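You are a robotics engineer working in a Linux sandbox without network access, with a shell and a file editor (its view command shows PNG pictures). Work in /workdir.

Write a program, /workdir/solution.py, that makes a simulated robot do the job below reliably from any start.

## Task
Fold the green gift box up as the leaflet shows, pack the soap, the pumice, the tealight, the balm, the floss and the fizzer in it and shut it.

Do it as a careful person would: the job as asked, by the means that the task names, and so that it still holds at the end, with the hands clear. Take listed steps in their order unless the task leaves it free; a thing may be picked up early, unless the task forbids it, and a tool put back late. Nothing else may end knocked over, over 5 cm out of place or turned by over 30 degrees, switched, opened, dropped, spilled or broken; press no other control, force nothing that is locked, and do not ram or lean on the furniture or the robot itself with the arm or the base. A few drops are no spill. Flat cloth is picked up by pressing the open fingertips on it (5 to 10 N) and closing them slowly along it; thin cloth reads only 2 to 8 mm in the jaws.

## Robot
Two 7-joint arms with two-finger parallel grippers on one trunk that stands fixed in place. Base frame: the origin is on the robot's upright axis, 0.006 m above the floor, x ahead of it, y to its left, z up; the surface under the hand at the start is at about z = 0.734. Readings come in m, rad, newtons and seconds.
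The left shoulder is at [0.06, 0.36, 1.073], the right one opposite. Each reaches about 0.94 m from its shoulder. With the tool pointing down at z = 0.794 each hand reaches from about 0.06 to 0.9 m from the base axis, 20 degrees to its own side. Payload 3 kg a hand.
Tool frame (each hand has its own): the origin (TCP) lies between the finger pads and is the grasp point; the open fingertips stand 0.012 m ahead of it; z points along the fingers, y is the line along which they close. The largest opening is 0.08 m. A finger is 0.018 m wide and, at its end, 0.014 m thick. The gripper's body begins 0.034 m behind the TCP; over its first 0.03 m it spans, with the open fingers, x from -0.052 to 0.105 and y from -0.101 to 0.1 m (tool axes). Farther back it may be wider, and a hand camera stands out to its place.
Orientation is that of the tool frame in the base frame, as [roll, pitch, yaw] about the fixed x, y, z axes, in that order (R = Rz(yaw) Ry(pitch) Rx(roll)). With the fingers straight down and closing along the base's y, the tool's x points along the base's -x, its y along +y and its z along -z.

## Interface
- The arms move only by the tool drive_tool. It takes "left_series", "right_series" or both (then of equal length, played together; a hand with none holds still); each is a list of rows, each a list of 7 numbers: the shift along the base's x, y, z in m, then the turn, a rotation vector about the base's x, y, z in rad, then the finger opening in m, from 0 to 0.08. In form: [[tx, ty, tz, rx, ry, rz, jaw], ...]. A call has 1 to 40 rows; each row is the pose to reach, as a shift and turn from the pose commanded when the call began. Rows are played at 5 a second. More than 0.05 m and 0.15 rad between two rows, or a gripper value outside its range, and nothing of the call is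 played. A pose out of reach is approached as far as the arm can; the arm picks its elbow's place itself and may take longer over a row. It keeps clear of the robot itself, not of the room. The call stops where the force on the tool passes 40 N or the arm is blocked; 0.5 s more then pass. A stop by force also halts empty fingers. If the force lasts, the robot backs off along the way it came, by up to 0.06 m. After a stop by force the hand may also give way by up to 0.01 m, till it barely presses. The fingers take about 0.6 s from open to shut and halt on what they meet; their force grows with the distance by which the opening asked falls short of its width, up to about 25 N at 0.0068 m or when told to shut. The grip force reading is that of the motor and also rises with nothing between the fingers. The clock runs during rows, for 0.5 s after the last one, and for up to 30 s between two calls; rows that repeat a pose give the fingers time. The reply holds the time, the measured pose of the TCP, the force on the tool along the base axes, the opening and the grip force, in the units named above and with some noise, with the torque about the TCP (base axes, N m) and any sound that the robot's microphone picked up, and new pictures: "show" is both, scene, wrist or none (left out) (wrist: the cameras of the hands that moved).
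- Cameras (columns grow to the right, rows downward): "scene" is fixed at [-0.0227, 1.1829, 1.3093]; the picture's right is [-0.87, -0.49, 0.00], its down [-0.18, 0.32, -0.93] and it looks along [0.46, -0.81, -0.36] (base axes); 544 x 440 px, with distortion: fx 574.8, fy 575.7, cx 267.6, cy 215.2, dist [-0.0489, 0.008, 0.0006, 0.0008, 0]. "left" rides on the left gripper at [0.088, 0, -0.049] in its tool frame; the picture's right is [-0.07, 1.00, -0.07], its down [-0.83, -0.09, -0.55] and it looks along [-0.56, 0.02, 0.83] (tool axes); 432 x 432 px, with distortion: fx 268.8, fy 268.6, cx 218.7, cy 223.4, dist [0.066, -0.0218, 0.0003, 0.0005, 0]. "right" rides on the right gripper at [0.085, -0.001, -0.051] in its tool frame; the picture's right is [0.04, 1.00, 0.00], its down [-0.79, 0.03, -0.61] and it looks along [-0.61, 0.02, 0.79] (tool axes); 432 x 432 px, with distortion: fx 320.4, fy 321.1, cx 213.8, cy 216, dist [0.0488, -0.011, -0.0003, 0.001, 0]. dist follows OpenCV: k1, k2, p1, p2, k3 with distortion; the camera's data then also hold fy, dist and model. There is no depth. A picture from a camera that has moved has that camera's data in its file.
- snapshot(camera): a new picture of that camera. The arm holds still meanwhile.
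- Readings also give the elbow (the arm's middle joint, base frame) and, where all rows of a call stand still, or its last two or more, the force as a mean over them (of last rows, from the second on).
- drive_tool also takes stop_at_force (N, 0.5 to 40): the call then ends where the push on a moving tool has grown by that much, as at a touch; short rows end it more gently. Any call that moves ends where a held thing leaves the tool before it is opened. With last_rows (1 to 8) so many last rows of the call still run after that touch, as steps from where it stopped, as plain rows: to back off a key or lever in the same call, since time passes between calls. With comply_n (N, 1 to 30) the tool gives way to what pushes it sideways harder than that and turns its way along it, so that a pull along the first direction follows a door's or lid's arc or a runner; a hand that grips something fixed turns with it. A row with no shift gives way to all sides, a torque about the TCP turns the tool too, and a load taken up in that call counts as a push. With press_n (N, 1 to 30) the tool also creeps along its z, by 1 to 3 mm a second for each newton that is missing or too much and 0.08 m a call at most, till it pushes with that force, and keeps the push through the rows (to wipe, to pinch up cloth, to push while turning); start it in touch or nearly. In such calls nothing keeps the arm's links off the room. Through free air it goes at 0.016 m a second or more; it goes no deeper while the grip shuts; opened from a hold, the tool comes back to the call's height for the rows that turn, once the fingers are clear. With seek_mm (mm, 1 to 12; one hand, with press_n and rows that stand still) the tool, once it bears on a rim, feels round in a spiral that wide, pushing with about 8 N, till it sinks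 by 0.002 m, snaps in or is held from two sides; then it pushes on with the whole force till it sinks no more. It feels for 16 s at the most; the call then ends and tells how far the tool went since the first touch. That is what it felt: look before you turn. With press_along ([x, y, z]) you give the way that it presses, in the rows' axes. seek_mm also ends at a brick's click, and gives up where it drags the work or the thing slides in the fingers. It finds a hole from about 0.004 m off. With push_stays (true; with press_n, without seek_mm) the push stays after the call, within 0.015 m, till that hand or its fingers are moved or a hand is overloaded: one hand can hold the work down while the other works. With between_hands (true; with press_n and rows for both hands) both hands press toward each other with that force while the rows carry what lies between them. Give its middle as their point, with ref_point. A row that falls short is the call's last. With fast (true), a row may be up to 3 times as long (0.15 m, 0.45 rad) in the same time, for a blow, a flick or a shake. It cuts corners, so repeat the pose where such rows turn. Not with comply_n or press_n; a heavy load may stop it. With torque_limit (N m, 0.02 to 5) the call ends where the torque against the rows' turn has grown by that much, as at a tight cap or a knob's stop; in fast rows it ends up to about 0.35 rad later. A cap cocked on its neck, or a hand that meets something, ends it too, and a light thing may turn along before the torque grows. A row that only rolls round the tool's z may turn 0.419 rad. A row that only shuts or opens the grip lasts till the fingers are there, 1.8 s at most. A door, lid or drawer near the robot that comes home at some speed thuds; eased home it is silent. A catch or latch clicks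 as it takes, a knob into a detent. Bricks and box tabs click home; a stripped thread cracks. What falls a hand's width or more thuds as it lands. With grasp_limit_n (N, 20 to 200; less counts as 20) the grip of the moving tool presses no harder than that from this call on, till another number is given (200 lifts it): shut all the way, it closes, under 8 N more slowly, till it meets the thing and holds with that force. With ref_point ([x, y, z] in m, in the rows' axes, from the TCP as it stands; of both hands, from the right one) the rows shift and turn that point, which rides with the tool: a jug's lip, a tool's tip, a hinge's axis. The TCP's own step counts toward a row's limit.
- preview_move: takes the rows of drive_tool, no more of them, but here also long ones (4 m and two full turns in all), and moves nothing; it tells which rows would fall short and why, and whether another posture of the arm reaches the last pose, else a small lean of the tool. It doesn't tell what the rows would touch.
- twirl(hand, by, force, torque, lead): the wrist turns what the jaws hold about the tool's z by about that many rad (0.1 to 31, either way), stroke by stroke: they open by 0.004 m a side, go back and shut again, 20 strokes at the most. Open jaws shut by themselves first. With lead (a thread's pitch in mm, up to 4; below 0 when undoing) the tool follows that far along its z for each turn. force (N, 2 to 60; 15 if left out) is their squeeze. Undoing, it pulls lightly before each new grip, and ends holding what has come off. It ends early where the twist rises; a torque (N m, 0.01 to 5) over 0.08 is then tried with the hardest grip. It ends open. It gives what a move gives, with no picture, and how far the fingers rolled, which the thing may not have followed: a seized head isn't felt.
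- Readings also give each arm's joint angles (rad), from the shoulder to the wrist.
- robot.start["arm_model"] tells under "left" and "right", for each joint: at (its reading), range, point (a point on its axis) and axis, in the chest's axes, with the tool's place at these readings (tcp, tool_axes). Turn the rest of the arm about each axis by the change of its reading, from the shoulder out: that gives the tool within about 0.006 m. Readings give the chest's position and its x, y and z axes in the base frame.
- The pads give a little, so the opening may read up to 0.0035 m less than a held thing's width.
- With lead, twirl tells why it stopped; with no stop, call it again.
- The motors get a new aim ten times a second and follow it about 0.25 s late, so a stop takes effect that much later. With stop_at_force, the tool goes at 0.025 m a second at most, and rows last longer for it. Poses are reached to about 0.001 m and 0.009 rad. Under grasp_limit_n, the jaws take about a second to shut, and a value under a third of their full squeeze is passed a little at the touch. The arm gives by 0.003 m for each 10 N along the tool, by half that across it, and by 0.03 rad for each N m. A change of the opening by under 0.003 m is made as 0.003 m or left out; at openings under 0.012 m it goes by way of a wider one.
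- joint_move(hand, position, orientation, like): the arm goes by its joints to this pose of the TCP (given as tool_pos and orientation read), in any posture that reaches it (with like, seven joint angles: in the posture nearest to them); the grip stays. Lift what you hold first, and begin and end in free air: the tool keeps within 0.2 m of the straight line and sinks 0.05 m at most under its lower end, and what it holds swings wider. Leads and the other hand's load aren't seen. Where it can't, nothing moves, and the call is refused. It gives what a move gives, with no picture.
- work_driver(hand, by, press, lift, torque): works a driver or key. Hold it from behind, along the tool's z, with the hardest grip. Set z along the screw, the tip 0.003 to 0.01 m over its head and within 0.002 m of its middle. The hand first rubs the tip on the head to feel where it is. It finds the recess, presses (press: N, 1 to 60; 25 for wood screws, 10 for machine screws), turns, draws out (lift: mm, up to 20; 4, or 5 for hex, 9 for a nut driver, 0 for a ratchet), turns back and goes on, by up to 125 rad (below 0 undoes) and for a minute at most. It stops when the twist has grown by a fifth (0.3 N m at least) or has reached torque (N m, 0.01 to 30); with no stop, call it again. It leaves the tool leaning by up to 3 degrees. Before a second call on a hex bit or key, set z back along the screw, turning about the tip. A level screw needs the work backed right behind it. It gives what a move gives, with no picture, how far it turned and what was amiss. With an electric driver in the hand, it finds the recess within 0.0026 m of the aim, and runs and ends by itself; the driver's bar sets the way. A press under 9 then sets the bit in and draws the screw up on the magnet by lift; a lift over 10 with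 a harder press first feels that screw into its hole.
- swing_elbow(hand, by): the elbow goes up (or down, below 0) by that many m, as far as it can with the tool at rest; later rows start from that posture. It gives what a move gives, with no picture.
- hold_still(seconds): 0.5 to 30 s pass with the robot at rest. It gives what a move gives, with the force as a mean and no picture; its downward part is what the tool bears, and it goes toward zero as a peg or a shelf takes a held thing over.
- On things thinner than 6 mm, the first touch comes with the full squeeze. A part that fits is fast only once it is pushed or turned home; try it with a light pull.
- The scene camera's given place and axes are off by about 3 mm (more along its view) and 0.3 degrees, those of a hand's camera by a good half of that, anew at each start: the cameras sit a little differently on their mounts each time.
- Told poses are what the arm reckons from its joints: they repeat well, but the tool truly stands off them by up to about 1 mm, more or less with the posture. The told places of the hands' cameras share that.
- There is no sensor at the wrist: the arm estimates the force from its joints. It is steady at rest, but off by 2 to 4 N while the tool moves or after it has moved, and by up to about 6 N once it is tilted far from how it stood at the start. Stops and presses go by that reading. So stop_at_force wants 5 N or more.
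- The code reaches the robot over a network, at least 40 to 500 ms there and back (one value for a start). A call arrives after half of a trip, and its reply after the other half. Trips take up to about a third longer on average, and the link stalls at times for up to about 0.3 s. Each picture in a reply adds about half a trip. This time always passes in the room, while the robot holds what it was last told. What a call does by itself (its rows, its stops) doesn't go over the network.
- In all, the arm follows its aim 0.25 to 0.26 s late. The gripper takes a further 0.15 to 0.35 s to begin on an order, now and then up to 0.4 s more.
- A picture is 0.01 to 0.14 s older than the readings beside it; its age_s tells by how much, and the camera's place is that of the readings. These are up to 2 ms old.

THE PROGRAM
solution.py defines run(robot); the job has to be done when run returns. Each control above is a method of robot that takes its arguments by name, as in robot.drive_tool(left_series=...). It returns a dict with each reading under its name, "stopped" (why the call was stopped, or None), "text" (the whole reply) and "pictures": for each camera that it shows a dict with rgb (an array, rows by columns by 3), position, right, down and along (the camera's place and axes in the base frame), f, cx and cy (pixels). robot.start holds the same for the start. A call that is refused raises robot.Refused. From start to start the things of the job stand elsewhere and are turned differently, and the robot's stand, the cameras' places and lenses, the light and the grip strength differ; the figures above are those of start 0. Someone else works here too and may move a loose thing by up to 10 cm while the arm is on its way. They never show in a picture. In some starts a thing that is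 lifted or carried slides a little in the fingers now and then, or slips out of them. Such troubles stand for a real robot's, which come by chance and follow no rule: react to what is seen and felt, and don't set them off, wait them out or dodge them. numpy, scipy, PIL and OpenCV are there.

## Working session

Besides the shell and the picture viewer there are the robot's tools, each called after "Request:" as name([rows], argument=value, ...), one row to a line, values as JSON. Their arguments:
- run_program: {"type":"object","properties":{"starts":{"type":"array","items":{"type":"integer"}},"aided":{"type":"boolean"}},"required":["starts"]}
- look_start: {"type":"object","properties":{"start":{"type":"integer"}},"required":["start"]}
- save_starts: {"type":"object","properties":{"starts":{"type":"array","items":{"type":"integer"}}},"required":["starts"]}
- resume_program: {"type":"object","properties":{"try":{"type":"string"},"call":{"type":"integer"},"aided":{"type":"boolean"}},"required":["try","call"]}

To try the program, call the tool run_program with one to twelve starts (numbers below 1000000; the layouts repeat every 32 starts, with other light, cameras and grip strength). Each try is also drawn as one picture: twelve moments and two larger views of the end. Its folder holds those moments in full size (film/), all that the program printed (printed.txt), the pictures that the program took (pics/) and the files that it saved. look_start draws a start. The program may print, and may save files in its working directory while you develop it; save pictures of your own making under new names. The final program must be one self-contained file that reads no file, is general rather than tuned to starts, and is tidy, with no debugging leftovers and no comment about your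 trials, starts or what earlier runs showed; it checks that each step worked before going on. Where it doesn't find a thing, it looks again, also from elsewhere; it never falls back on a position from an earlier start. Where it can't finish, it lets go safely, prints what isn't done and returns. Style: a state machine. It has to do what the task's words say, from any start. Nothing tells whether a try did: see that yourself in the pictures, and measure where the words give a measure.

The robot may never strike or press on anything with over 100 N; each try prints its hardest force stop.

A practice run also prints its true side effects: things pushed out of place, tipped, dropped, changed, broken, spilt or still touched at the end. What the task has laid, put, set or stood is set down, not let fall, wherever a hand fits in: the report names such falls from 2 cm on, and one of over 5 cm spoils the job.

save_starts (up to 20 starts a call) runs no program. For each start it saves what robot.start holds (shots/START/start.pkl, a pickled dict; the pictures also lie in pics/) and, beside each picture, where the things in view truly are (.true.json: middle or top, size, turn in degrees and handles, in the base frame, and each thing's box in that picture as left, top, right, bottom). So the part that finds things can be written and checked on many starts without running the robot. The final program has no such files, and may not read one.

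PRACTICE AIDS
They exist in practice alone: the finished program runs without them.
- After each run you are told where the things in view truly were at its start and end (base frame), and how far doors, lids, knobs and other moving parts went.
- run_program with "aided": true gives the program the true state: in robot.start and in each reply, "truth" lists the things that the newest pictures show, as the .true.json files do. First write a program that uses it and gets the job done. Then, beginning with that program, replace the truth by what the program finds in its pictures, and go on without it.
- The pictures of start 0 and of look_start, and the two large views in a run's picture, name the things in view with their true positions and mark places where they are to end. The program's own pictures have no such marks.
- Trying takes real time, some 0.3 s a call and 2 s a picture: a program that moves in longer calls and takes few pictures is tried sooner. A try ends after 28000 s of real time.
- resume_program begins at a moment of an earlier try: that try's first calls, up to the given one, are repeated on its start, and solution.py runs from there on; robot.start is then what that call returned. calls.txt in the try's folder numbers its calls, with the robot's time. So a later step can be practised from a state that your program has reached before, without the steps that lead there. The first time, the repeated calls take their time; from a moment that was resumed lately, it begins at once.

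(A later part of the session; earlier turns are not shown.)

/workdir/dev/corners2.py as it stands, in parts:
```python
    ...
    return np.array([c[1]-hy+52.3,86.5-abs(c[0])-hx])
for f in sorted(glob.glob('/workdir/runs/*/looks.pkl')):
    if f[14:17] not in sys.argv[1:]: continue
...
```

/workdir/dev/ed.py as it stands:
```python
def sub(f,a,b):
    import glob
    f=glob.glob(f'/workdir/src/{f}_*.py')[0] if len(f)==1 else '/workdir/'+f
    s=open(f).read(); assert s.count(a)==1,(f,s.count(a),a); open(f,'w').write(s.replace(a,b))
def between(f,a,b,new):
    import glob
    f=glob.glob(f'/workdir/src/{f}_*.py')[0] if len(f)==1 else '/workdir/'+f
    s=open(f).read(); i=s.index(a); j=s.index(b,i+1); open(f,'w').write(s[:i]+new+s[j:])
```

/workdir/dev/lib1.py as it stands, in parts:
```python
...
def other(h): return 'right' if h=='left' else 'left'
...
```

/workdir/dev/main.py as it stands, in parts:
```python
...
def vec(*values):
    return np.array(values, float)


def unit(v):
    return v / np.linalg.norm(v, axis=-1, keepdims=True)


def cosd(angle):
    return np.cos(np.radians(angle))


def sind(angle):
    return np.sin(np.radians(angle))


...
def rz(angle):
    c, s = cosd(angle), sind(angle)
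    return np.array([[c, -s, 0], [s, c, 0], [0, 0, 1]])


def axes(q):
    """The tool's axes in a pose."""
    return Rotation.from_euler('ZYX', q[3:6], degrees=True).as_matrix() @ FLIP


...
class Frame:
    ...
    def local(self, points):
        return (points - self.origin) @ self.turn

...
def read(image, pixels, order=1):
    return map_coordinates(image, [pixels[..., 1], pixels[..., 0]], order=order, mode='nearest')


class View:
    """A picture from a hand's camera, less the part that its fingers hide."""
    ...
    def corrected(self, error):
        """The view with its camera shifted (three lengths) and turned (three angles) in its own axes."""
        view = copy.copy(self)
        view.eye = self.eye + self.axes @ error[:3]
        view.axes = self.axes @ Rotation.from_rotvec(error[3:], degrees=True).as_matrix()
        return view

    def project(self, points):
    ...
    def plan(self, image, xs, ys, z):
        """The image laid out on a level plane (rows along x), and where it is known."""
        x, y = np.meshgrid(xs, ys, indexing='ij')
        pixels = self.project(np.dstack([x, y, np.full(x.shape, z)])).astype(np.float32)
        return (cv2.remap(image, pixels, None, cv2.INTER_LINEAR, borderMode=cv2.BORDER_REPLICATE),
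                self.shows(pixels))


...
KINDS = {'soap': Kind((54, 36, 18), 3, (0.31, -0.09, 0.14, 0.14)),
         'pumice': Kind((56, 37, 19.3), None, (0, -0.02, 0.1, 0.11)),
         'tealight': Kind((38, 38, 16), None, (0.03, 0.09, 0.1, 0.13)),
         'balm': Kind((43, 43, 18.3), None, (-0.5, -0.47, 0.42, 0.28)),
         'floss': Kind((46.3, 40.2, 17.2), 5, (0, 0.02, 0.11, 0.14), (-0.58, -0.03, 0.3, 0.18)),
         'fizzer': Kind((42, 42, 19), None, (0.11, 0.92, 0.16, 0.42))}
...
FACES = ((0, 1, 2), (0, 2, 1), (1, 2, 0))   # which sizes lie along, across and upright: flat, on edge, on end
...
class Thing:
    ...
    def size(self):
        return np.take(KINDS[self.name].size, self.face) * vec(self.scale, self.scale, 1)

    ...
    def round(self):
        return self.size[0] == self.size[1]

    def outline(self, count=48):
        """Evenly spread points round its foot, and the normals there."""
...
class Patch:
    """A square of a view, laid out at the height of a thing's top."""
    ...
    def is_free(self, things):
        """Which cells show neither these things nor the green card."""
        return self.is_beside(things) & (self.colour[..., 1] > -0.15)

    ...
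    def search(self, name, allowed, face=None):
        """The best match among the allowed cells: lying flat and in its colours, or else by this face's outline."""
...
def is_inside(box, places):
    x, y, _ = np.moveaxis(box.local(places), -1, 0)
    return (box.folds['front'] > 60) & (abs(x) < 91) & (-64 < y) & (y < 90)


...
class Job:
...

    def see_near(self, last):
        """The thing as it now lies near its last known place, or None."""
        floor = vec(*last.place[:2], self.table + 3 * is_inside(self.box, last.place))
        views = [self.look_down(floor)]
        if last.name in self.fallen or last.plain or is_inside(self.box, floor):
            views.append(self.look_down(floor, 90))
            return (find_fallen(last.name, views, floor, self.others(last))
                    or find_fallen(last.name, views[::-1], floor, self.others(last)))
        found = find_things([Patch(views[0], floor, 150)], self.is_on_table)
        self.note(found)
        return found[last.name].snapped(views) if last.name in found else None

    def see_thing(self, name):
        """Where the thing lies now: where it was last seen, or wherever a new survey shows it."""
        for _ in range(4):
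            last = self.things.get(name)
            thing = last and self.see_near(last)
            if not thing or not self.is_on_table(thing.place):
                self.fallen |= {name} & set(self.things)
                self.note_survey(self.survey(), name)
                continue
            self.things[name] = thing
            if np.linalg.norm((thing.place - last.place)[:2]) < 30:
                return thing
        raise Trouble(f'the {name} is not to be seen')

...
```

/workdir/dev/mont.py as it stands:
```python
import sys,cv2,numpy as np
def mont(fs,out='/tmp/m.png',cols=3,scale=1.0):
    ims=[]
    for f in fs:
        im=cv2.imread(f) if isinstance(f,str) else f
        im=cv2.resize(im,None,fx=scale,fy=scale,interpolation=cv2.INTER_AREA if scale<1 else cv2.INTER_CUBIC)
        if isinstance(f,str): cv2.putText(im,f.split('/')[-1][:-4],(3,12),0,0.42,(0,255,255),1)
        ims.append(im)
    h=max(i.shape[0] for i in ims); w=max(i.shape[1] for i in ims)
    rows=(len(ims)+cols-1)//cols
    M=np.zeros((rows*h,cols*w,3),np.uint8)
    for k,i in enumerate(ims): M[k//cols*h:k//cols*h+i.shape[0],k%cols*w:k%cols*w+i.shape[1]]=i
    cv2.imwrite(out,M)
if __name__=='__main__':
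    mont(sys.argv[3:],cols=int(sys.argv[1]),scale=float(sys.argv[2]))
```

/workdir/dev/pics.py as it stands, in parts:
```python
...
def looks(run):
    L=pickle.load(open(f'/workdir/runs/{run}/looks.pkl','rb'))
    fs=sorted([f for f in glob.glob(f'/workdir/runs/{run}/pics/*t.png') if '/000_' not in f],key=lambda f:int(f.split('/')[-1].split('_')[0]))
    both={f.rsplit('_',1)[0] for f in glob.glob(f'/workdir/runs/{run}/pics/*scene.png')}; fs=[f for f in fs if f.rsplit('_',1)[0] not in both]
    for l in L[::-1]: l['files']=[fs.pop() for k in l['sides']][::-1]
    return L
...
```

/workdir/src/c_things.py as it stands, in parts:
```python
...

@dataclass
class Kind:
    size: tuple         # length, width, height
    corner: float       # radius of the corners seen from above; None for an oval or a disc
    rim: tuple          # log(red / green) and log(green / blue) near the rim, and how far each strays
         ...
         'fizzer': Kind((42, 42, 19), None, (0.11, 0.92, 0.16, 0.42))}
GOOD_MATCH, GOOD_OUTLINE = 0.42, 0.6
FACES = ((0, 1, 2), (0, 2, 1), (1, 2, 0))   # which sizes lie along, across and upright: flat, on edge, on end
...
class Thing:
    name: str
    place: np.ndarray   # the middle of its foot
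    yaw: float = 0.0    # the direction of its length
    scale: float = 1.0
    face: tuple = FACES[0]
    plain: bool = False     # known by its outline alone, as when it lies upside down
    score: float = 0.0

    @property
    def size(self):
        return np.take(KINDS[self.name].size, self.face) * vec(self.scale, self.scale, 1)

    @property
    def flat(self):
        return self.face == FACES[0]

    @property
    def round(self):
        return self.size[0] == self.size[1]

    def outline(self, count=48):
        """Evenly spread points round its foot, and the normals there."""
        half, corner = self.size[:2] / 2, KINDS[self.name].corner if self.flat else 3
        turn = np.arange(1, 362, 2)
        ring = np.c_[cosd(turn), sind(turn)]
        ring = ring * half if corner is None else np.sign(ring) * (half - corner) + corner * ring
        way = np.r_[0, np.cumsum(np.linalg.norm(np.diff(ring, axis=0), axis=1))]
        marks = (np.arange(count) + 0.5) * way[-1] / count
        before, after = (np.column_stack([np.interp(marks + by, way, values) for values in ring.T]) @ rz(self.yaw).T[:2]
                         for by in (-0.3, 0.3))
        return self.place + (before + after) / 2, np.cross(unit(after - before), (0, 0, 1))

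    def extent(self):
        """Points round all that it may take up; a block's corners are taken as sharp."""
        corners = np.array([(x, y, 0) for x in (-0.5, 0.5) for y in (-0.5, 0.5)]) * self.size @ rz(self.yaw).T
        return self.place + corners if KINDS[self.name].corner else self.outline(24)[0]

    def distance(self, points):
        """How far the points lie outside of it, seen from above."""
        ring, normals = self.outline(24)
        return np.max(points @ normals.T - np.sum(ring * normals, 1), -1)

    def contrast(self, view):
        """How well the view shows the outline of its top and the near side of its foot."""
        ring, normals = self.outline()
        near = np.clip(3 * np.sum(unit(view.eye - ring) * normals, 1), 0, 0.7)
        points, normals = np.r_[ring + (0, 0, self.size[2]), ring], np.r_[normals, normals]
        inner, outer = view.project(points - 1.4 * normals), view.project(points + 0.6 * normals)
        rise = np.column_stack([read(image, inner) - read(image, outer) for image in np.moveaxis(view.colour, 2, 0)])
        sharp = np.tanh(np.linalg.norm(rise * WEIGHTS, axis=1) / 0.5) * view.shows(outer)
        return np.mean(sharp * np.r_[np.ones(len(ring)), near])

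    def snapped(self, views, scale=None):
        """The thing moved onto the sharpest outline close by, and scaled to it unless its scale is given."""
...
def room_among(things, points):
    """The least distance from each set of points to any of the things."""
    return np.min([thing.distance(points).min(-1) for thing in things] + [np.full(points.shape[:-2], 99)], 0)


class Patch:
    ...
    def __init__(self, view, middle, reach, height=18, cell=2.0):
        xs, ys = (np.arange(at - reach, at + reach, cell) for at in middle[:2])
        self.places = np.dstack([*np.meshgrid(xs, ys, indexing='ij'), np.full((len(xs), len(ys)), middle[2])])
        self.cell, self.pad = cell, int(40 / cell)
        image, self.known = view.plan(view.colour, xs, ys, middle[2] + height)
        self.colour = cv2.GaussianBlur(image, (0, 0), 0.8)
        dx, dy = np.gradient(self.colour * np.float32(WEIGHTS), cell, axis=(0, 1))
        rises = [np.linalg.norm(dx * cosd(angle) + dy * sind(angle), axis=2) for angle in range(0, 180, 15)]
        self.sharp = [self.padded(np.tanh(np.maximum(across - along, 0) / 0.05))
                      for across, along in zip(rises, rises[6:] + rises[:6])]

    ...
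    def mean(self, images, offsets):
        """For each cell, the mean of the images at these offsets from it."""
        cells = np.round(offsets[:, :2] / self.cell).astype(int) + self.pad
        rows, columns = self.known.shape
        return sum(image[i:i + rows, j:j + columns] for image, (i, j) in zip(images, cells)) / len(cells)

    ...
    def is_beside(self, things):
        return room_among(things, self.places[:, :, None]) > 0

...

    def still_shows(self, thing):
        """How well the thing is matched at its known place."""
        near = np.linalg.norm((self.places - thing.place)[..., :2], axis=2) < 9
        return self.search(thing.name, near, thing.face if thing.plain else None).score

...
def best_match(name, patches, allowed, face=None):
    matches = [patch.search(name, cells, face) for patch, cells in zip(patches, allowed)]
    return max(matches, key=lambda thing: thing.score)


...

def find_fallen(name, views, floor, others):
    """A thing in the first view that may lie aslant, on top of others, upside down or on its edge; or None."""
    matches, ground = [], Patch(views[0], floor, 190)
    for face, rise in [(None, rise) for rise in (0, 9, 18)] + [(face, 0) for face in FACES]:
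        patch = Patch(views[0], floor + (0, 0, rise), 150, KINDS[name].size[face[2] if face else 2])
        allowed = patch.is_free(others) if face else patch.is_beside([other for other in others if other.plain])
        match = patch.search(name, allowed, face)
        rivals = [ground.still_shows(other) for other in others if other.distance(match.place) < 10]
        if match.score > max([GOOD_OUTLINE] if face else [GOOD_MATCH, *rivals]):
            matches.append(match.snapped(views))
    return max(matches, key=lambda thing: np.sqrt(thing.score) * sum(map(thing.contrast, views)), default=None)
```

```bash
cd /workdir/dev; cat > edge1.py <<'EOF'
import pickle,glob,json,sys
from main import *
from mont import mont
np.set_printoptions(precision=1,suppress=True,linewidth=200)
def load(run):
    L=pickle.load(open(f'/workdir/runs/{run}/looks.pkl','rb')); fs=sorted(glob.glob(f'/workdir/runs/{run}/pics/*.png'),key=lambda f:int(f.split('/')[-1].split('_')[0]))
    fs=fs[-sum(len(l['sides']) for l in L):]
    for l in L: l['files']=[fs.pop(0) for _ in l['sides']]
    return L
def views(l):
    out=[]
    for f,k,q in zip(l['files'],l['sides'],l['hands']):
        p=json.load(open(f[:-4]+'.json')); p['rgb']=cv2.imread(f)[...,::-1]; p.setdefault('f',p.get('fx'))
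        v=View(p,q,l['shifts'][k]).corrected(l['errors'][k]); v.bgr=p['rgb'][...,::-1].copy(); out.append(v)
    return out
if __name__=='__main__':
    L=load('099_start2005'); ims=[]
    for l in L[:3]:
        v=views(l)[-1]; T=L[2]['T']['tealight']; c=1000*np.array(T['centre']); floor=vec(*c[:2],l['table']); others=[t for n,t in l['things'].items() if n!='tealight']
        print(l['by'],T['centre'],T['size'],T['tilt'],l['box'].local(c),l['box'].local(v.eye))
        for face in FACES[:2]:
            p=Patch(v,floor,150,KINDS['tealight'].size[face[2]]); near=np.linalg.norm(p.places-floor,axis=2)<15
            for al in (p.is_free(others),near): m=p.search('tealight',al,face); print('  ',face,round(m.score,2),m.place-floor,m.yaw)
        t=Thing('tealight',floor,l['box'].yaw+90,face=FACES[1]); im=cv2.resize(v.bgr,None,fx=3,fy=3,interpolation=cv2.INTER_CUBIC)
        for z,col in ((38,(0,0,255)),(19,(255,255,0))): cv2.polylines(im,[np.int32(3*v.project(t.outline()[0]+(0,0,z))+1)],True,col,1)
        x,y=np.int32(3*v.project(c)); ims.append(im[max(y-160,0):y+160,x-170:x+170])
    mont(ims,cols=3)
EOF
python edge1.py
```

```text
see_box [0.487, -0.09, 0.768] [0.039, 0.039, 0.016] 87 [100.   36.7  18.7] [ 488.1 -139.3  411.4]
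   (0, 1, 2) 0.02 [-124. -116.    0.] 0
   (0, 1, 2) 0.0 [-487.    90.  -749.2] 0.0
   (0, 2, 1) 0.23 [ 140. -128.    0.] 90
   (0, 2, 1) 0.0 [-487.    90.  -749.2] 0.0
look_down [0.487, -0.09, 0.768] [0.039, 0.039, 0.016] 87 [100.1  39.4  18.7] [-473.1  189.4  411.9]
   (0, 1, 2) 0.0 [-487.    90.  -749.2] 0.0
   (0, 1, 2) 0.0 [-487.    90.  -749.2] 0.0
   (0, 2, 1) 0.0 [-487.    90.  -749.2] 0.0
   (0, 2, 1) 0.0 [-487.    90.  -749.2] 0.0
look_down [0.487, -0.09, 0.768] [0.039, 0.039, 0.016] 87 [100.1  39.4  18.7] [506.3 124.3 412.1]
   (0, 1, 2) 0.0 [  34. -130.    0.] 0
   (0, 1, 2) 0.0 [-487.    90.  -749.2] 0.0
   (0, 2, 1) 0.01 [  46. -136.    0.] 100
   (0, 2, 1) 0.0 [-487.    90.  -749.2] 0.0Traceback (most recent call last):
  File "/workdir/dev/edge1.py", line 27, in <module>
    mont(ims,cols=3)
    ~~~~^^^^^^^^^^^^
  File "/workdir/dev/mont.py", line 6, in mont
    im=cv2.resize(im,None,fx=scale,fy=scale,interpolation=cv2.INTER_AREA if scale<1 else cv2.INTER_CUBIC)
cv2.error: OpenCV(4.12.0) /io/opencv/modules/imgproc/src/resize.cpp:4208: error: (-215:Assertion failed) !ssize.empty() in function 'resize'
```

View /tmp/m.png

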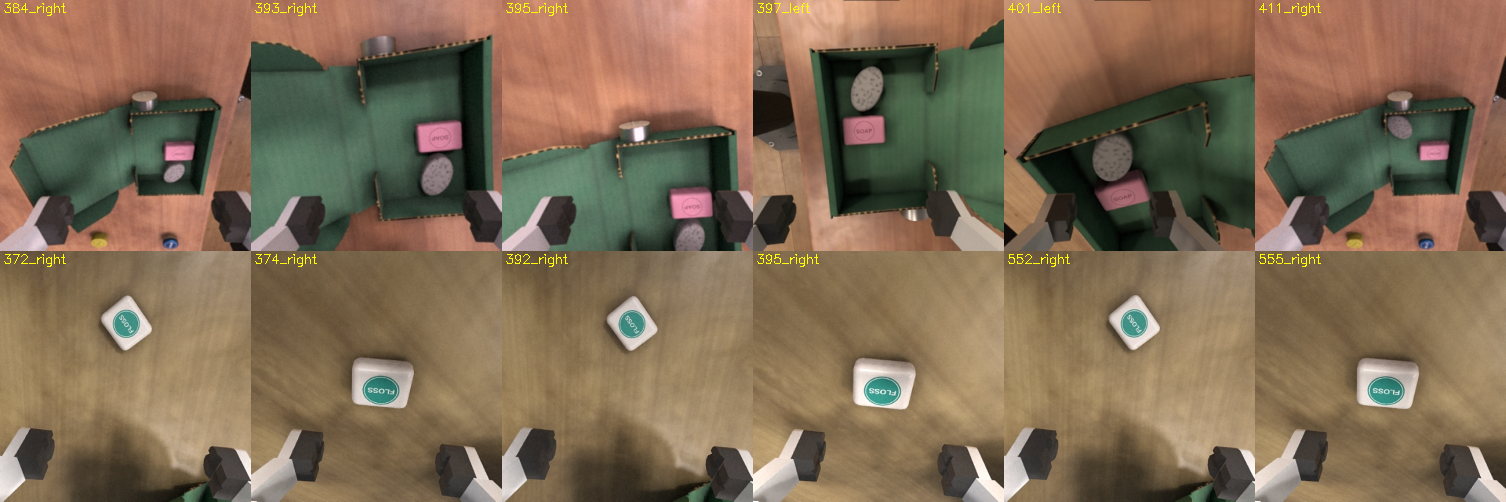

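```bash
cd /workdir/dev; ls ../runs/099_start2005/pics/*.png | wc -l; ls ../runs/099_start2005/pics/*.png | sed 's/.*\///' | head -8 | tr '\n' ' '; python - <<'EOF'
import re
s=open('edge1.py').read()
s=s.replace("""    fs=fs[-sum(len(l['sides']) for l in L):]
    for l in L: l['files']=[fs.pop(0) for _ in l['sides']]
    return L""","""    fs=[f for f in fs if 'scene' not in f]; eyes=1000*np.array([json.load(open(f[:-4]+'.json'))['position'] for f in fs])
    want=np.array([q[:3]+axes(q)@(87,0,-50) for l in L for q in l['hands']])[:12]
    i=min(range(len(fs)-len(want)+1),key=lambda i:np.abs(eyes[i:i+len(want)]-want).sum()); fs=fs[i:]; out=[]
    for l in L:
        if len(fs)>=len(l['sides']): l['files']=[fs.pop(0) for _ in l['sides']]; out.append(l)
    return out""")
open('edge1.py','w').write(s)
EOF
python edge1.py
```

```text
244
385_left.png 386_right.png 395_right.png 397_right.png 400_left.png 401_right.png 403_left.png 404_right.png see_box [0.487, -0.09, 0.768] [0.039, 0.039, 0.016] 87 [100.   36.7  18.7] [195.5  44.  258.9]
   (0, 1, 2) 0.35 [-2.  0.  0.] 0
   (0, 1, 2) 0.35 [-2.  0.  0.] 0
   (0, 2, 1) 0.44 [-60.  64.   0.] 0
   (0, 2, 1) 0.38 [8. 0. 0.] 10
look_down [0.487, -0.09, 0.768] [0.039, 0.039, 0.016] 87 [100.1  39.4  18.7] [ 75.2  31.8 215.9]
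   (0, 1, 2) 0.25 [ 2. -4.  0.] 0
   (0, 1, 2) 0.25 [ 2. -4.  0.] 0
   (0, 2, 1) 0.44 [-2.  0.  0.] 0
   (0, 2, 1) 0.44 [-2.  0.  0.] 0
look_down [0.487, -0.09, 0.768] [0.039, 0.039, 0.016] 87 [100.1  39.4  18.7] [165.4  25.6 216.9]
   (0, 1, 2) 0.35 [8. 6. 0.] 0
   (0, 1, 2) 0.35 [8. 6. 0.] 0
   (0, 2, 1) 0.49 [-38. -16.   0.] 10
   (0, 2, 1) 0.47 [8. 4. 0.] 20
```

View /tmp/m.png

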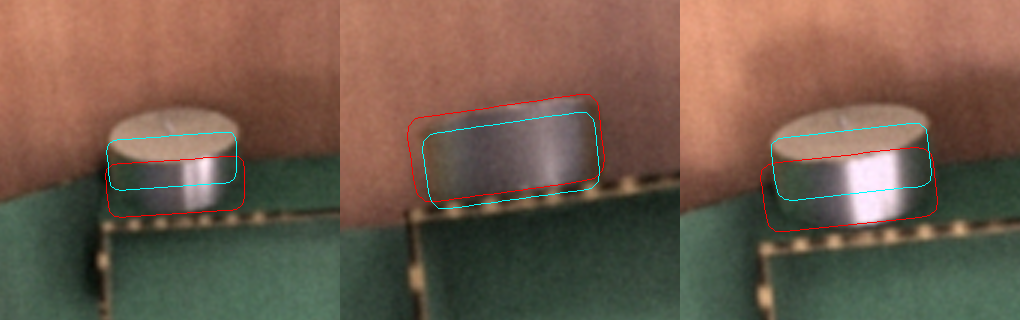

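```bash
cd /workdir/dev; cp main.py prev.py; cat > /tmp/e.py <<'EOF'
from ed import *
sub('c','''

@dataclass
class Thing:''','''

def spread_round(corners, count):
    """Evenly spread points round a level polygon, and the normals there."""
    ring = np.r_[corners, corners[:1]]
    way = np.r_[0, np.cumsum(np.linalg.norm(np.diff(ring, axis=0), axis=1))]
    marks = (np.arange(count) + 0.5) * way[-1] / count
    before, after = (np.column_stack([np.interp(marks + by, way, values) for values in ring.T]) for by in (-0.3, 0.3))
    return (before + after) / 2, np.cross(unit(after - before), (0, 0, 1))


def beyond(points, ring, normals):
    """How far the points lie outside of a convex outline."""
    return np.max(points @ normals.T - np.sum(ring * normals, 1), -1)


@dataclass
class Thing:''')
sub('c','''    def outline(self, count=48):''','''    @property
    def rolls(self):
        return not self.flat and KINDS[self.name].corner is None

    @property
    def seen_height(self):
        """The height at which its outline shows from above."""
        return self.size[2] * (0.7 if self.rolls else 1)

    def outline(self, count=48):''')
between('c','''        turn = np.arange(1, 362, 2)''','''    def extent(self):''','''        turn = np.arange(1, 360, 2)
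        ring = np.c_[cosd(turn), sind(turn)]
        ring = ring * half if corner is None else np.sign(ring) * (half - corner) + corner * ring
        return spread_round(self.place + ring @ rz(self.yaw).T[:2], count)

    def silhouette(self, view, z):
        """The outline that it has in the view, laid out at this height."""
        flat = Thing(self.name, np.zeros(3), scale=self.scale)
        rims = np.concatenate([flat.outline()[0] + (0, 0, share * flat.size[2]) for share in (-0.5, 0.5)])
        rays = self.place + (0, 0, self.size[2] / 2) + rims[:, self.face] @ rz(self.yaw).T - view.eye
        points = view.eye + rays * (z - view.eye[2]) / rays[:, 2:]
        return spread_round(points[ConvexHull(points[:, :2]).vertices], 48)

''')
between('c','''        ring, normals = self.outline(24)
        return np.max''','''        inner, outer = view''','''        return beyond(points, *self.outline(24))

    def contrast(self, view):
        """How well the view shows the outline of its top and the near side of its foot, or else its silhouette."""
        if self.rolls:
            (points, normals), weights = self.silhouette(view, self.place[2] + self.seen_height), 0.62
        else:
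            ring, normals = self.outline()
            weights = np.r_[np.ones(len(ring)), np.clip(3 * np.sum(unit(view.eye - ring) * normals, 1), 0, 0.7)]
            points, normals = np.r_[ring + (0, 0, self.size[2]), ring], np.r_[normals, normals]
''')
sub('c','return np.mean(sharp * np.r_[np.ones(len(ring)), near])','return np.mean(sharp * weights)')
sub('c','self.cell, self.pad = cell, int(40 / cell)','self.view, self.z, self.cell, self.pad = view, middle[2] + height, cell, int(40 / cell)')
sub('c','view.plan(view.colour, xs, ys, middle[2] + height)','view.plan(view.colour, xs, ys, self.z)')
between('c','''        return room_among(things, self.places[:, :, None]) > 0''','''    def still_shows''','''        beside = [beyond(self.places, *thing.silhouette(self.view, self.z)) > 0 for thing in things]
        return np.all(beside + [self.known], 0)

    def is_free(self, things):
        """Which cells show neither these things nor the green card round them."""
        card = (self.colour[..., 1] < -0.15) & (self.colour[..., 2] > -0.2)
        return cv2.blur(np.float32(self.is_beside(things) & ~card), (5, 5)) > 0.85

''')
s=open('/workdir/src/c_things.py').read(); i=s.index('def find_fallen')
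open('/workdir/src/c_things.py','w').write(s[:i]+'''def find_fallen(name, views, floor, others, least):
    """A thing in the first view that may lie aslant, on top of others, upside down or on its edge; or None.

    An outline alone has to match by `least`; on another thing, a match has to be better than that thing's own.
    """
    matches, ground = [], Patch(views[0], floor, 190)
    for face, rise in [(None, rise) for rise in (0, 9, 18)] + [(face, 0) for face in FACES]:
        patch = Patch(views[0], floor + (0, 0, rise), 150, Thing(name, floor, face=face or FACES[0]).seen_height)
        allowed = patch.is_free(others) if face else patch.is_beside([other for other in others if other.plain])
        match = patch.search(name, allowed, face)
        rivals = [ground.still_shows(other) for other in others if other.distance(match.place) < 10]
        if match.score > max([least] if face else [GOOD_MATCH, *rivals]):
            matches.append(match.snapped(views))
    return max(matches, key=lambda thing: np.sqrt(thing.score) * sum(map(thing.contrast, views)), default=None)


''')
sub('g','def see_near(self, last):','def see_near(self, last, least):')
sub('g','views, floor, self.others(last))','views, floor, self.others(last), least)')
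sub('g','views[::-1], floor, self.others(last))','views[::-1], floor, self.others(last), least)')
sub('g','''        for _ in range(4):
            last = self.things.get(name)
            thing = last and self.see_near(last)''','''        for least in (GOOD_OUTLINE, *[FAINT_OUTLINE] * 3):
            last = self.things.get(name)
            thing = last and self.see_near(last, least)''')
sub('c','GOOD_MATCH, GOOD_OUTLINE = 0.42, 0.6','GOOD_MATCH, GOOD_OUTLINE, FAINT_OUTLINE = 0.42, 0.6, 0.3')
EOF
PYTHONPATH=. python /tmp/e.py; ./mk; awk 'length>120' main.py
cat > edge2.py <<'EOF'
from edge1 import *
import prev,os
def desc(m,c):
    return 'None' if m is None else f"{'p' if m.plain else 'c'}{FACES.index(m.face)} {m.score:.2f} e{np.linalg.norm((m.place-c)[:2]):.0f}"
for d in sorted(glob.glob('/workdir/runs/*/looks.pkl')):
    run=d.split('/')[3]
    if run[:3] not in sys.argv[1:]: continue
    L=pickle.load(open(d,'rb'))
    if not any(a['by']==b['by']=='look_down' for a,b in zip(L,L[1:])): continue
    L=load(run); n=0
    for a,b in zip(L,L[1:]):
        if not(a['by']==b['by']=='look_down' and a['sides']==b['sides'] and isinstance(a['thing'],str)): continue
        V=views(a)+views(b)
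        if abs(np.linalg.norm(V[0].eye-V[1].eye)-90)>8: continue
        n+=1
        if n>(1 if run[:3]=='099' else 8): break
        name=a['thing']; last=a['things'][name]; T=b['T'][name]; c=1000*np.array(T['centre']); floor=vec(*last.place[:2],a['table']+3*is_inside(a['box'],last.place))
        others=[t for k,t in a['things'].items() if k!=name]; po=[prev.Thing(**t.__dict__) for t in others]
        old=prev.find_fallen(name,V,floor,po) or prev.find_fallen(name,V[::-1],floor,po)
        new=find_fallen(name,V,floor,others,0.3) or find_fallen(name,V[::-1],floor,others,0.3)
        mask=others+[Thing('balm',vec(*c[:2],floor[2]+z),scale=1.5) for z in (0,20)]; false=[]
        for face in FACES:
            P=[Patch(v,floor,150,Thing(name,floor,face=face).seen_height) for v in V]; false.append(round(float(best_match(name,P,[p.is_free(mask) for p in P],face).score),2))
        print(run[:3],run[9:],name[:4],'tilt',T['tilt'],a['box'].local(c).round().astype(int),'old',desc(old,c),'| new',desc(new,c),'| false',*false,flush=True)
EOF
(timeout 550 python edge2.py 099 098 095 090 085 > /tmp/a.txt 2>&1 &  timeout 550 python edge2.py 073 074 075 077 083 > /tmp/b.txt 2>&1; wait); cat /tmp/b.txt /tmp/a.txt | cut -c1-150
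```

```text
(no output)
```

```bash
cd /workdir && ls && ls dev src && wc -l src/*.py
```

```text
dev
pics
runs
shots
solution.py
src
start0
dev:
__pycache__
air.py
bak069
borrow.py
col.py
corners.py
corners2.py
cov.py
d
drops
e103.py
e88.py
e90.py
ed.py
edge1.py
edge2.py
evb.py
evb2.py
evf.py
evflap.py
evlid.py
evs.py
evs2.py
exp1.py
exp2.py
exp3.py
exp4.py
f
final086.py
final096.py
gal.py
geo.py
gripcheck.py
k1.py
k10.py
k2.py
k3.py
k4.py
k5.py
k6.py
k7.py
k8.py
k9.py
kin.py
l
lay.py
lay2.py
lay3.py
lay32.py
lib0.py
lib1.py
main.py
man.py
mk
mont.py
o1.py
o2.py
ortho.py
ov.py
p1026.py
p_.py
packed.py
pics.py
placed.py
prev.py
s
shim.py
sim.py
st.py
st2.py
st3.py
st4.py
st5.py
t1.py
t2.py
t3.py
t40.py
use
v1.py
v10.py
v11.py
v2.py
v3.py
v4.py
v5.py
v6.py
v7.py
v8.py
v9.py
vis0.py
w

src:
a_geometry.py
b_box.py
c_things.py
d_arms.py
e_strokes.py
f_handling.py
g_job.py
  232 src/a_geometry.py
  235 src/b_box.py
  215 src/c_things.py
  122 src/d_arms.py
  309 src/e_strokes.py
  113 src/f_handling.py
  498 src/g_job.py
 1724 total
```

```bash
cd /workdir && cat src/c_things.py
```

```text
# ---------------------------------------------------------------- seeing the things

@dataclass
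class Kind:
    size: tuple         # length, width, height
    corner: float       # radius of the corners seen from above; None for an oval or a disc
    rim: tuple          # log(red / green) and log(green / blue) near the rim, and how far each strays
    core: tuple = None  # the same for a label in the middle


KINDS = {'soap': Kind((54, 36, 18), 3, (0.31, -0.09, 0.14, 0.14)),
         'pumice': Kind((56, 37, 19.3), None, (0, -0.02, 0.1, 0.11)),
         'tealight': Kind((38, 38, 16), None, (0.03, 0.09, 0.1, 0.13)),
         'balm': Kind((43, 43, 18.3), None, (-0.5, -0.47, 0.42, 0.28)),
         'floss': Kind((46.3, 40.2, 17.2), 5, (0, 0.02, 0.11, 0.14), (-0.58, -0.03, 0.3, 0.18)),
         'fizzer': Kind((42, 42, 19), None, (0.11, 0.92, 0.16, 0.42))}
GOOD_MATCH, GOOD_OUTLINE, FAINT_OUTLINE = 0.42, 0.6, 0.3
FACES = ((0, 1, 2), (0, 2, 1), (1, 2, 0))   # which sizes lie along, across and upright: flat, on edge, on end


def spread_round(corners, count):
    """Evenly spread points round a level polygon, and the normals there."""
    ring = np.r_[corners, corners[:1]]
    way = np.r_[0, np.cumsum(np.linalg.norm(np.diff(ring, axis=0), axis=1))]
    marks = (np.arange(count) + 0.5) * way[-1] / count
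    before, after = (np.column_stack([np.interp(marks + by, way, values) for values in ring.T]) for by in (-0.3, 0.3))
    return (before + after) / 2, np.cross(unit(after - before), (0, 0, 1))


def beyond(points, ring, normals):
    """How far the points lie outside of a convex outline."""
    return np.max(points @ normals.T - np.sum(ring * normals, 1), -1)


@dataclass
class Thing:
    name: str
    place: np.ndarray   # the middle of its foot
    yaw: float = 0.0    # the direction of its length
    scale: float = 1.0
    face: tuple = FACES[0]
    plain: bool = False     # known by its outline alone, as when it lies upside down
    score: float = 0.0

    @property
    def size(self):
        return np.take(KINDS[self.name].size, self.face) * vec(self.scale, self.scale, 1)

    @property
    def flat(self):
        return self.face == FACES[0]

    @property
    def round(self):
        return self.size[0] == self.size[1]

    @property
    def rolls(self):
        return not self.flat and KINDS[self.name].corner is None

    @property
    def seen_height(self):
        """The height at which its outline shows from above."""
        return self.size[2] * (0.7 if self.rolls else 1)

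    def outline(self, count=48):
        """Evenly spread points round its foot, and the normals there."""
        half, corner = self.size[:2] / 2, KINDS[self.name].corner if self.flat else 3
        turn = np.arange(1, 360, 2)
        ring = np.c_[cosd(turn), sind(turn)]
        ring = ring * half if corner is None else np.sign(ring) * (half - corner) + corner * ring
        return spread_round(self.place + ring @ rz(self.yaw).T[:2], count)

    def silhouette(self, view, z):
        """The outline that it has in the view, laid out at this height."""
        flat = Thing(self.name, np.zeros(3), scale=self.scale)
        rims = np.concatenate([flat.outline()[0] + (0, 0, share * flat.size[2]) for share in (-0.5, 0.5)])
        rays = self.place + (0, 0, self.size[2] / 2) + rims[:, self.face] @ rz(self.yaw).T - view.eye
        points = view.eye + rays * (z - view.eye[2]) / rays[:, 2:]
        return spread_round(points[ConvexHull(points[:, :2]).vertices], 48)

    def extent(self):
        """Points round all that it may take up; a block's corners are taken as sharp."""
        corners = np.array([(x, y, 0) for x in (-0.5, 0.5) for y in (-0.5, 0.5)]) * self.size @ rz(self.yaw).T
        return self.place + corners if KINDS[self.name].corner else self.outline(24)[0]

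    def distance(self, points):
        """How far the points lie outside of it, seen from above."""
        return beyond(points, *self.outline(24))

    def contrast(self, view):
        """How well the view shows the outline of its top and the near side of its foot, or else its silhouette."""
        if self.rolls:
            (points, normals), weights = self.silhouette(view, self.place[2] + self.seen_height), 0.62
        else:
            ring, normals = self.outline()
            weights = np.r_[np.ones(len(ring)), np.clip(3 * np.sum(unit(view.eye - ring) * normals, 1), 0, 0.7)]
            points, normals = np.r_[ring + (0, 0, self.size[2]), ring], np.r_[normals, normals]
        inner, outer = view.project(points - 1.4 * normals), view.project(points + 0.6 * normals)
        rise = np.column_stack([read(image, inner) - read(image, outer) for image in np.moveaxis(view.colour, 2, 0)])
        sharp = np.tanh(np.linalg.norm(rise * WEIGHTS, axis=1) / 0.5) * view.shows(outer)
        return np.mean(sharp * weights)

    def snapped(self, views, scale=None):
        """The thing moved onto the sharpest outline close by, and scaled to it unless its scale is given."""
        def moved(by):
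            return replace(self, place=self.place + (*by[:2], 0), yaw=self.yaw + 3 * by[2],
                           scale=scale or np.clip(1 + 0.03 * by[3], 0.9, 1.1))

        def misfit(by):
            return -sum(moved(by).contrast(view) for view in views)

        start = min(itertools.product(range(-6, 7, 2), range(-6, 7, 2), [0], (-1.2, 1.2)), key=misfit)
        options = {'initial_simplex': start + np.eye(5, 4, -1), 'xatol': 0.05, 'fatol': 1e-3}
        return moved(minimize(misfit, start, method='Nelder-Mead', options=options).x)


def room_among(things, points):
    """The least distance from each set of points to any of the things."""
    return np.min([thing.distance(points).min(-1) for thing in things] + [np.full(points.shape[:-2], 99)], 0)


class Patch:
    """A square of a view, laid out at the height of a thing's top."""

    def __init__(self, view, middle, reach, height=18, cell=2.0):
        xs, ys = (np.arange(at - reach, at + reach, cell) for at in middle[:2])
        self.places = np.dstack([*np.meshgrid(xs, ys, indexing='ij'), np.full((len(xs), len(ys)), middle[2])])
        self.view, self.z, self.cell, self.pad = view, middle[2] + height, cell, int(40 / cell)
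        image, self.known = view.plan(view.colour, xs, ys, self.z)
        self.colour = cv2.GaussianBlur(image, (0, 0), 0.8)
        dx, dy = np.gradient(self.colour * np.float32(WEIGHTS), cell, axis=(0, 1))
        rises = [np.linalg.norm(dx * cosd(angle) + dy * sind(angle), axis=2) for angle in range(0, 180, 15)]
        self.sharp = [self.padded(np.tanh(np.maximum(across - along, 0) / 0.05))
                      for across, along in zip(rises, rises[6:] + rises[:6])]

    def padded(self, image):
        return np.pad(np.float32(image * self.known), self.pad)

    def mean(self, images, offsets):
        """For each cell, the mean of the images at these offsets from it."""
        cells = np.round(offsets[:, :2] / self.cell).astype(int) + self.pad
        rows, columns = self.known.shape
        return sum(image[i:i + rows, j:j + columns] for image, (i, j) in zip(images, cells)) / len(cells)

    def tint(self, hue):
        """How well each cell has this colour, from 0 to 1."""
        stray = np.sum(((self.colour[..., 1:] - hue[:2]) / hue[2:]) ** 2, 2)
        return self.padded(1 / (1 + (stray / 2.5) ** 2))

    def is_beside(self, things):
        beside = [beyond(self.places, *thing.silhouette(self.view, self.z)) > 0 for thing in things]
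        return np.all(beside + [self.known], 0)

    def is_free(self, things):
        """Which cells show neither these things nor the green card round them."""
        card = (self.colour[..., 1] < -0.15) & (self.colour[..., 2] > -0.2)
        return cv2.blur(np.float32(self.is_beside(things) & ~card), (5, 5)) > 0.85

    def still_shows(self, thing):
        """How well the thing is matched at its known place."""
        near = np.linalg.norm((self.places - thing.place)[..., :2], axis=2) < 9
        return self.search(thing.name, near, thing.face if thing.plain else None).score

    def search(self, name, allowed, face=None):
        """The best match among the allowed cells: lying flat and in its colours, or else by this face's outline."""
        kind = KINDS[name]
        best = model = Thing(name, np.zeros(3), face=face or FACES[0], plain=bool(face))
        rim, core = self.tint(kind.rim), self.tint(kind.core or kind.rim)
        for yaw, scale in itertools.product([0] if model.round else range(0, 180, 10), (0.95, 1.01, 1.07)):
            ring, normals = replace(model, yaw=yaw, scale=scale).outline(32)
            turns = np.round(np.degrees(np.arctan2(normals[:, 1], normals[:, 0])) / 15).astype(int) % 12
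            score = self.mean([self.sharp[turn] for turn in turns], ring) ** 2 * allowed
            if face is None:
                score *= self.mean([rim] * 16, 0.82 * ring[::2]) * self.mean([core] * 8, 0.4 * ring[::4])
            cell = np.unravel_index(score.argmax(), score.shape)
            if score[cell] > best.score:
                best = replace(model, place=self.places[cell], yaw=yaw, score=score[cell])
        return best


def best_match(name, patches, allowed, face=None):
    matches = [patch.search(name, cells, face) for patch, cells in zip(patches, allowed)]
    return max(matches, key=lambda thing: thing.score)


def find_things(patches, is_allowed):
    """The things that these patches show, by name; a place goes to the thing that matches it best."""
    allowed, found = [is_allowed(patch.places) for patch in patches], {}
    matches = [best_match(name, patches, allowed) for name in KINDS]
    while matches and (best := max(matches, key=lambda thing: thing.score)).score > GOOD_MATCH:
        found[best.name] = best
        allowed = [cells & (np.linalg.norm(patch.places - best.place, axis=2) > 30)
                   for patch, cells in zip(patches, allowed)]
        matches = [thing if np.linalg.norm(thing.place - best.place) > 30 else best_match(thing.name, patches, allowed)
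                   for thing in matches if thing is not best]
    return found


def find_fallen(name, views, floor, others, least):
    """A thing in the first view that may lie aslant, on top of others, upside down or on its edge; or None.

    An outline alone has to match by `least`; on another thing, a match has to be better than that thing's own.
    """
    matches, ground = [], Patch(views[0], floor, 190)
    for face, rise in [(None, rise) for rise in (0, 9, 18)] + [(face, 0) for face in FACES]:
        patch = Patch(views[0], floor + (0, 0, rise), 150, Thing(name, floor, face=face or FACES[0]).seen_height)
        allowed = patch.is_free(others) if face else patch.is_beside([other for other in others if other.plain])
        match = patch.search(name, allowed, face)
        rivals = [ground.still_shows(other) for other in others if other.distance(match.place) < 10]
        if match.score > max([least] if face else [GOOD_MATCH, *rivals]):
            matches.append(match.snapped(views))
    return max(matches, key=lambda thing: np.sqrt(thing.score) * sum(map(thing.contrast, views)), default=None)
```

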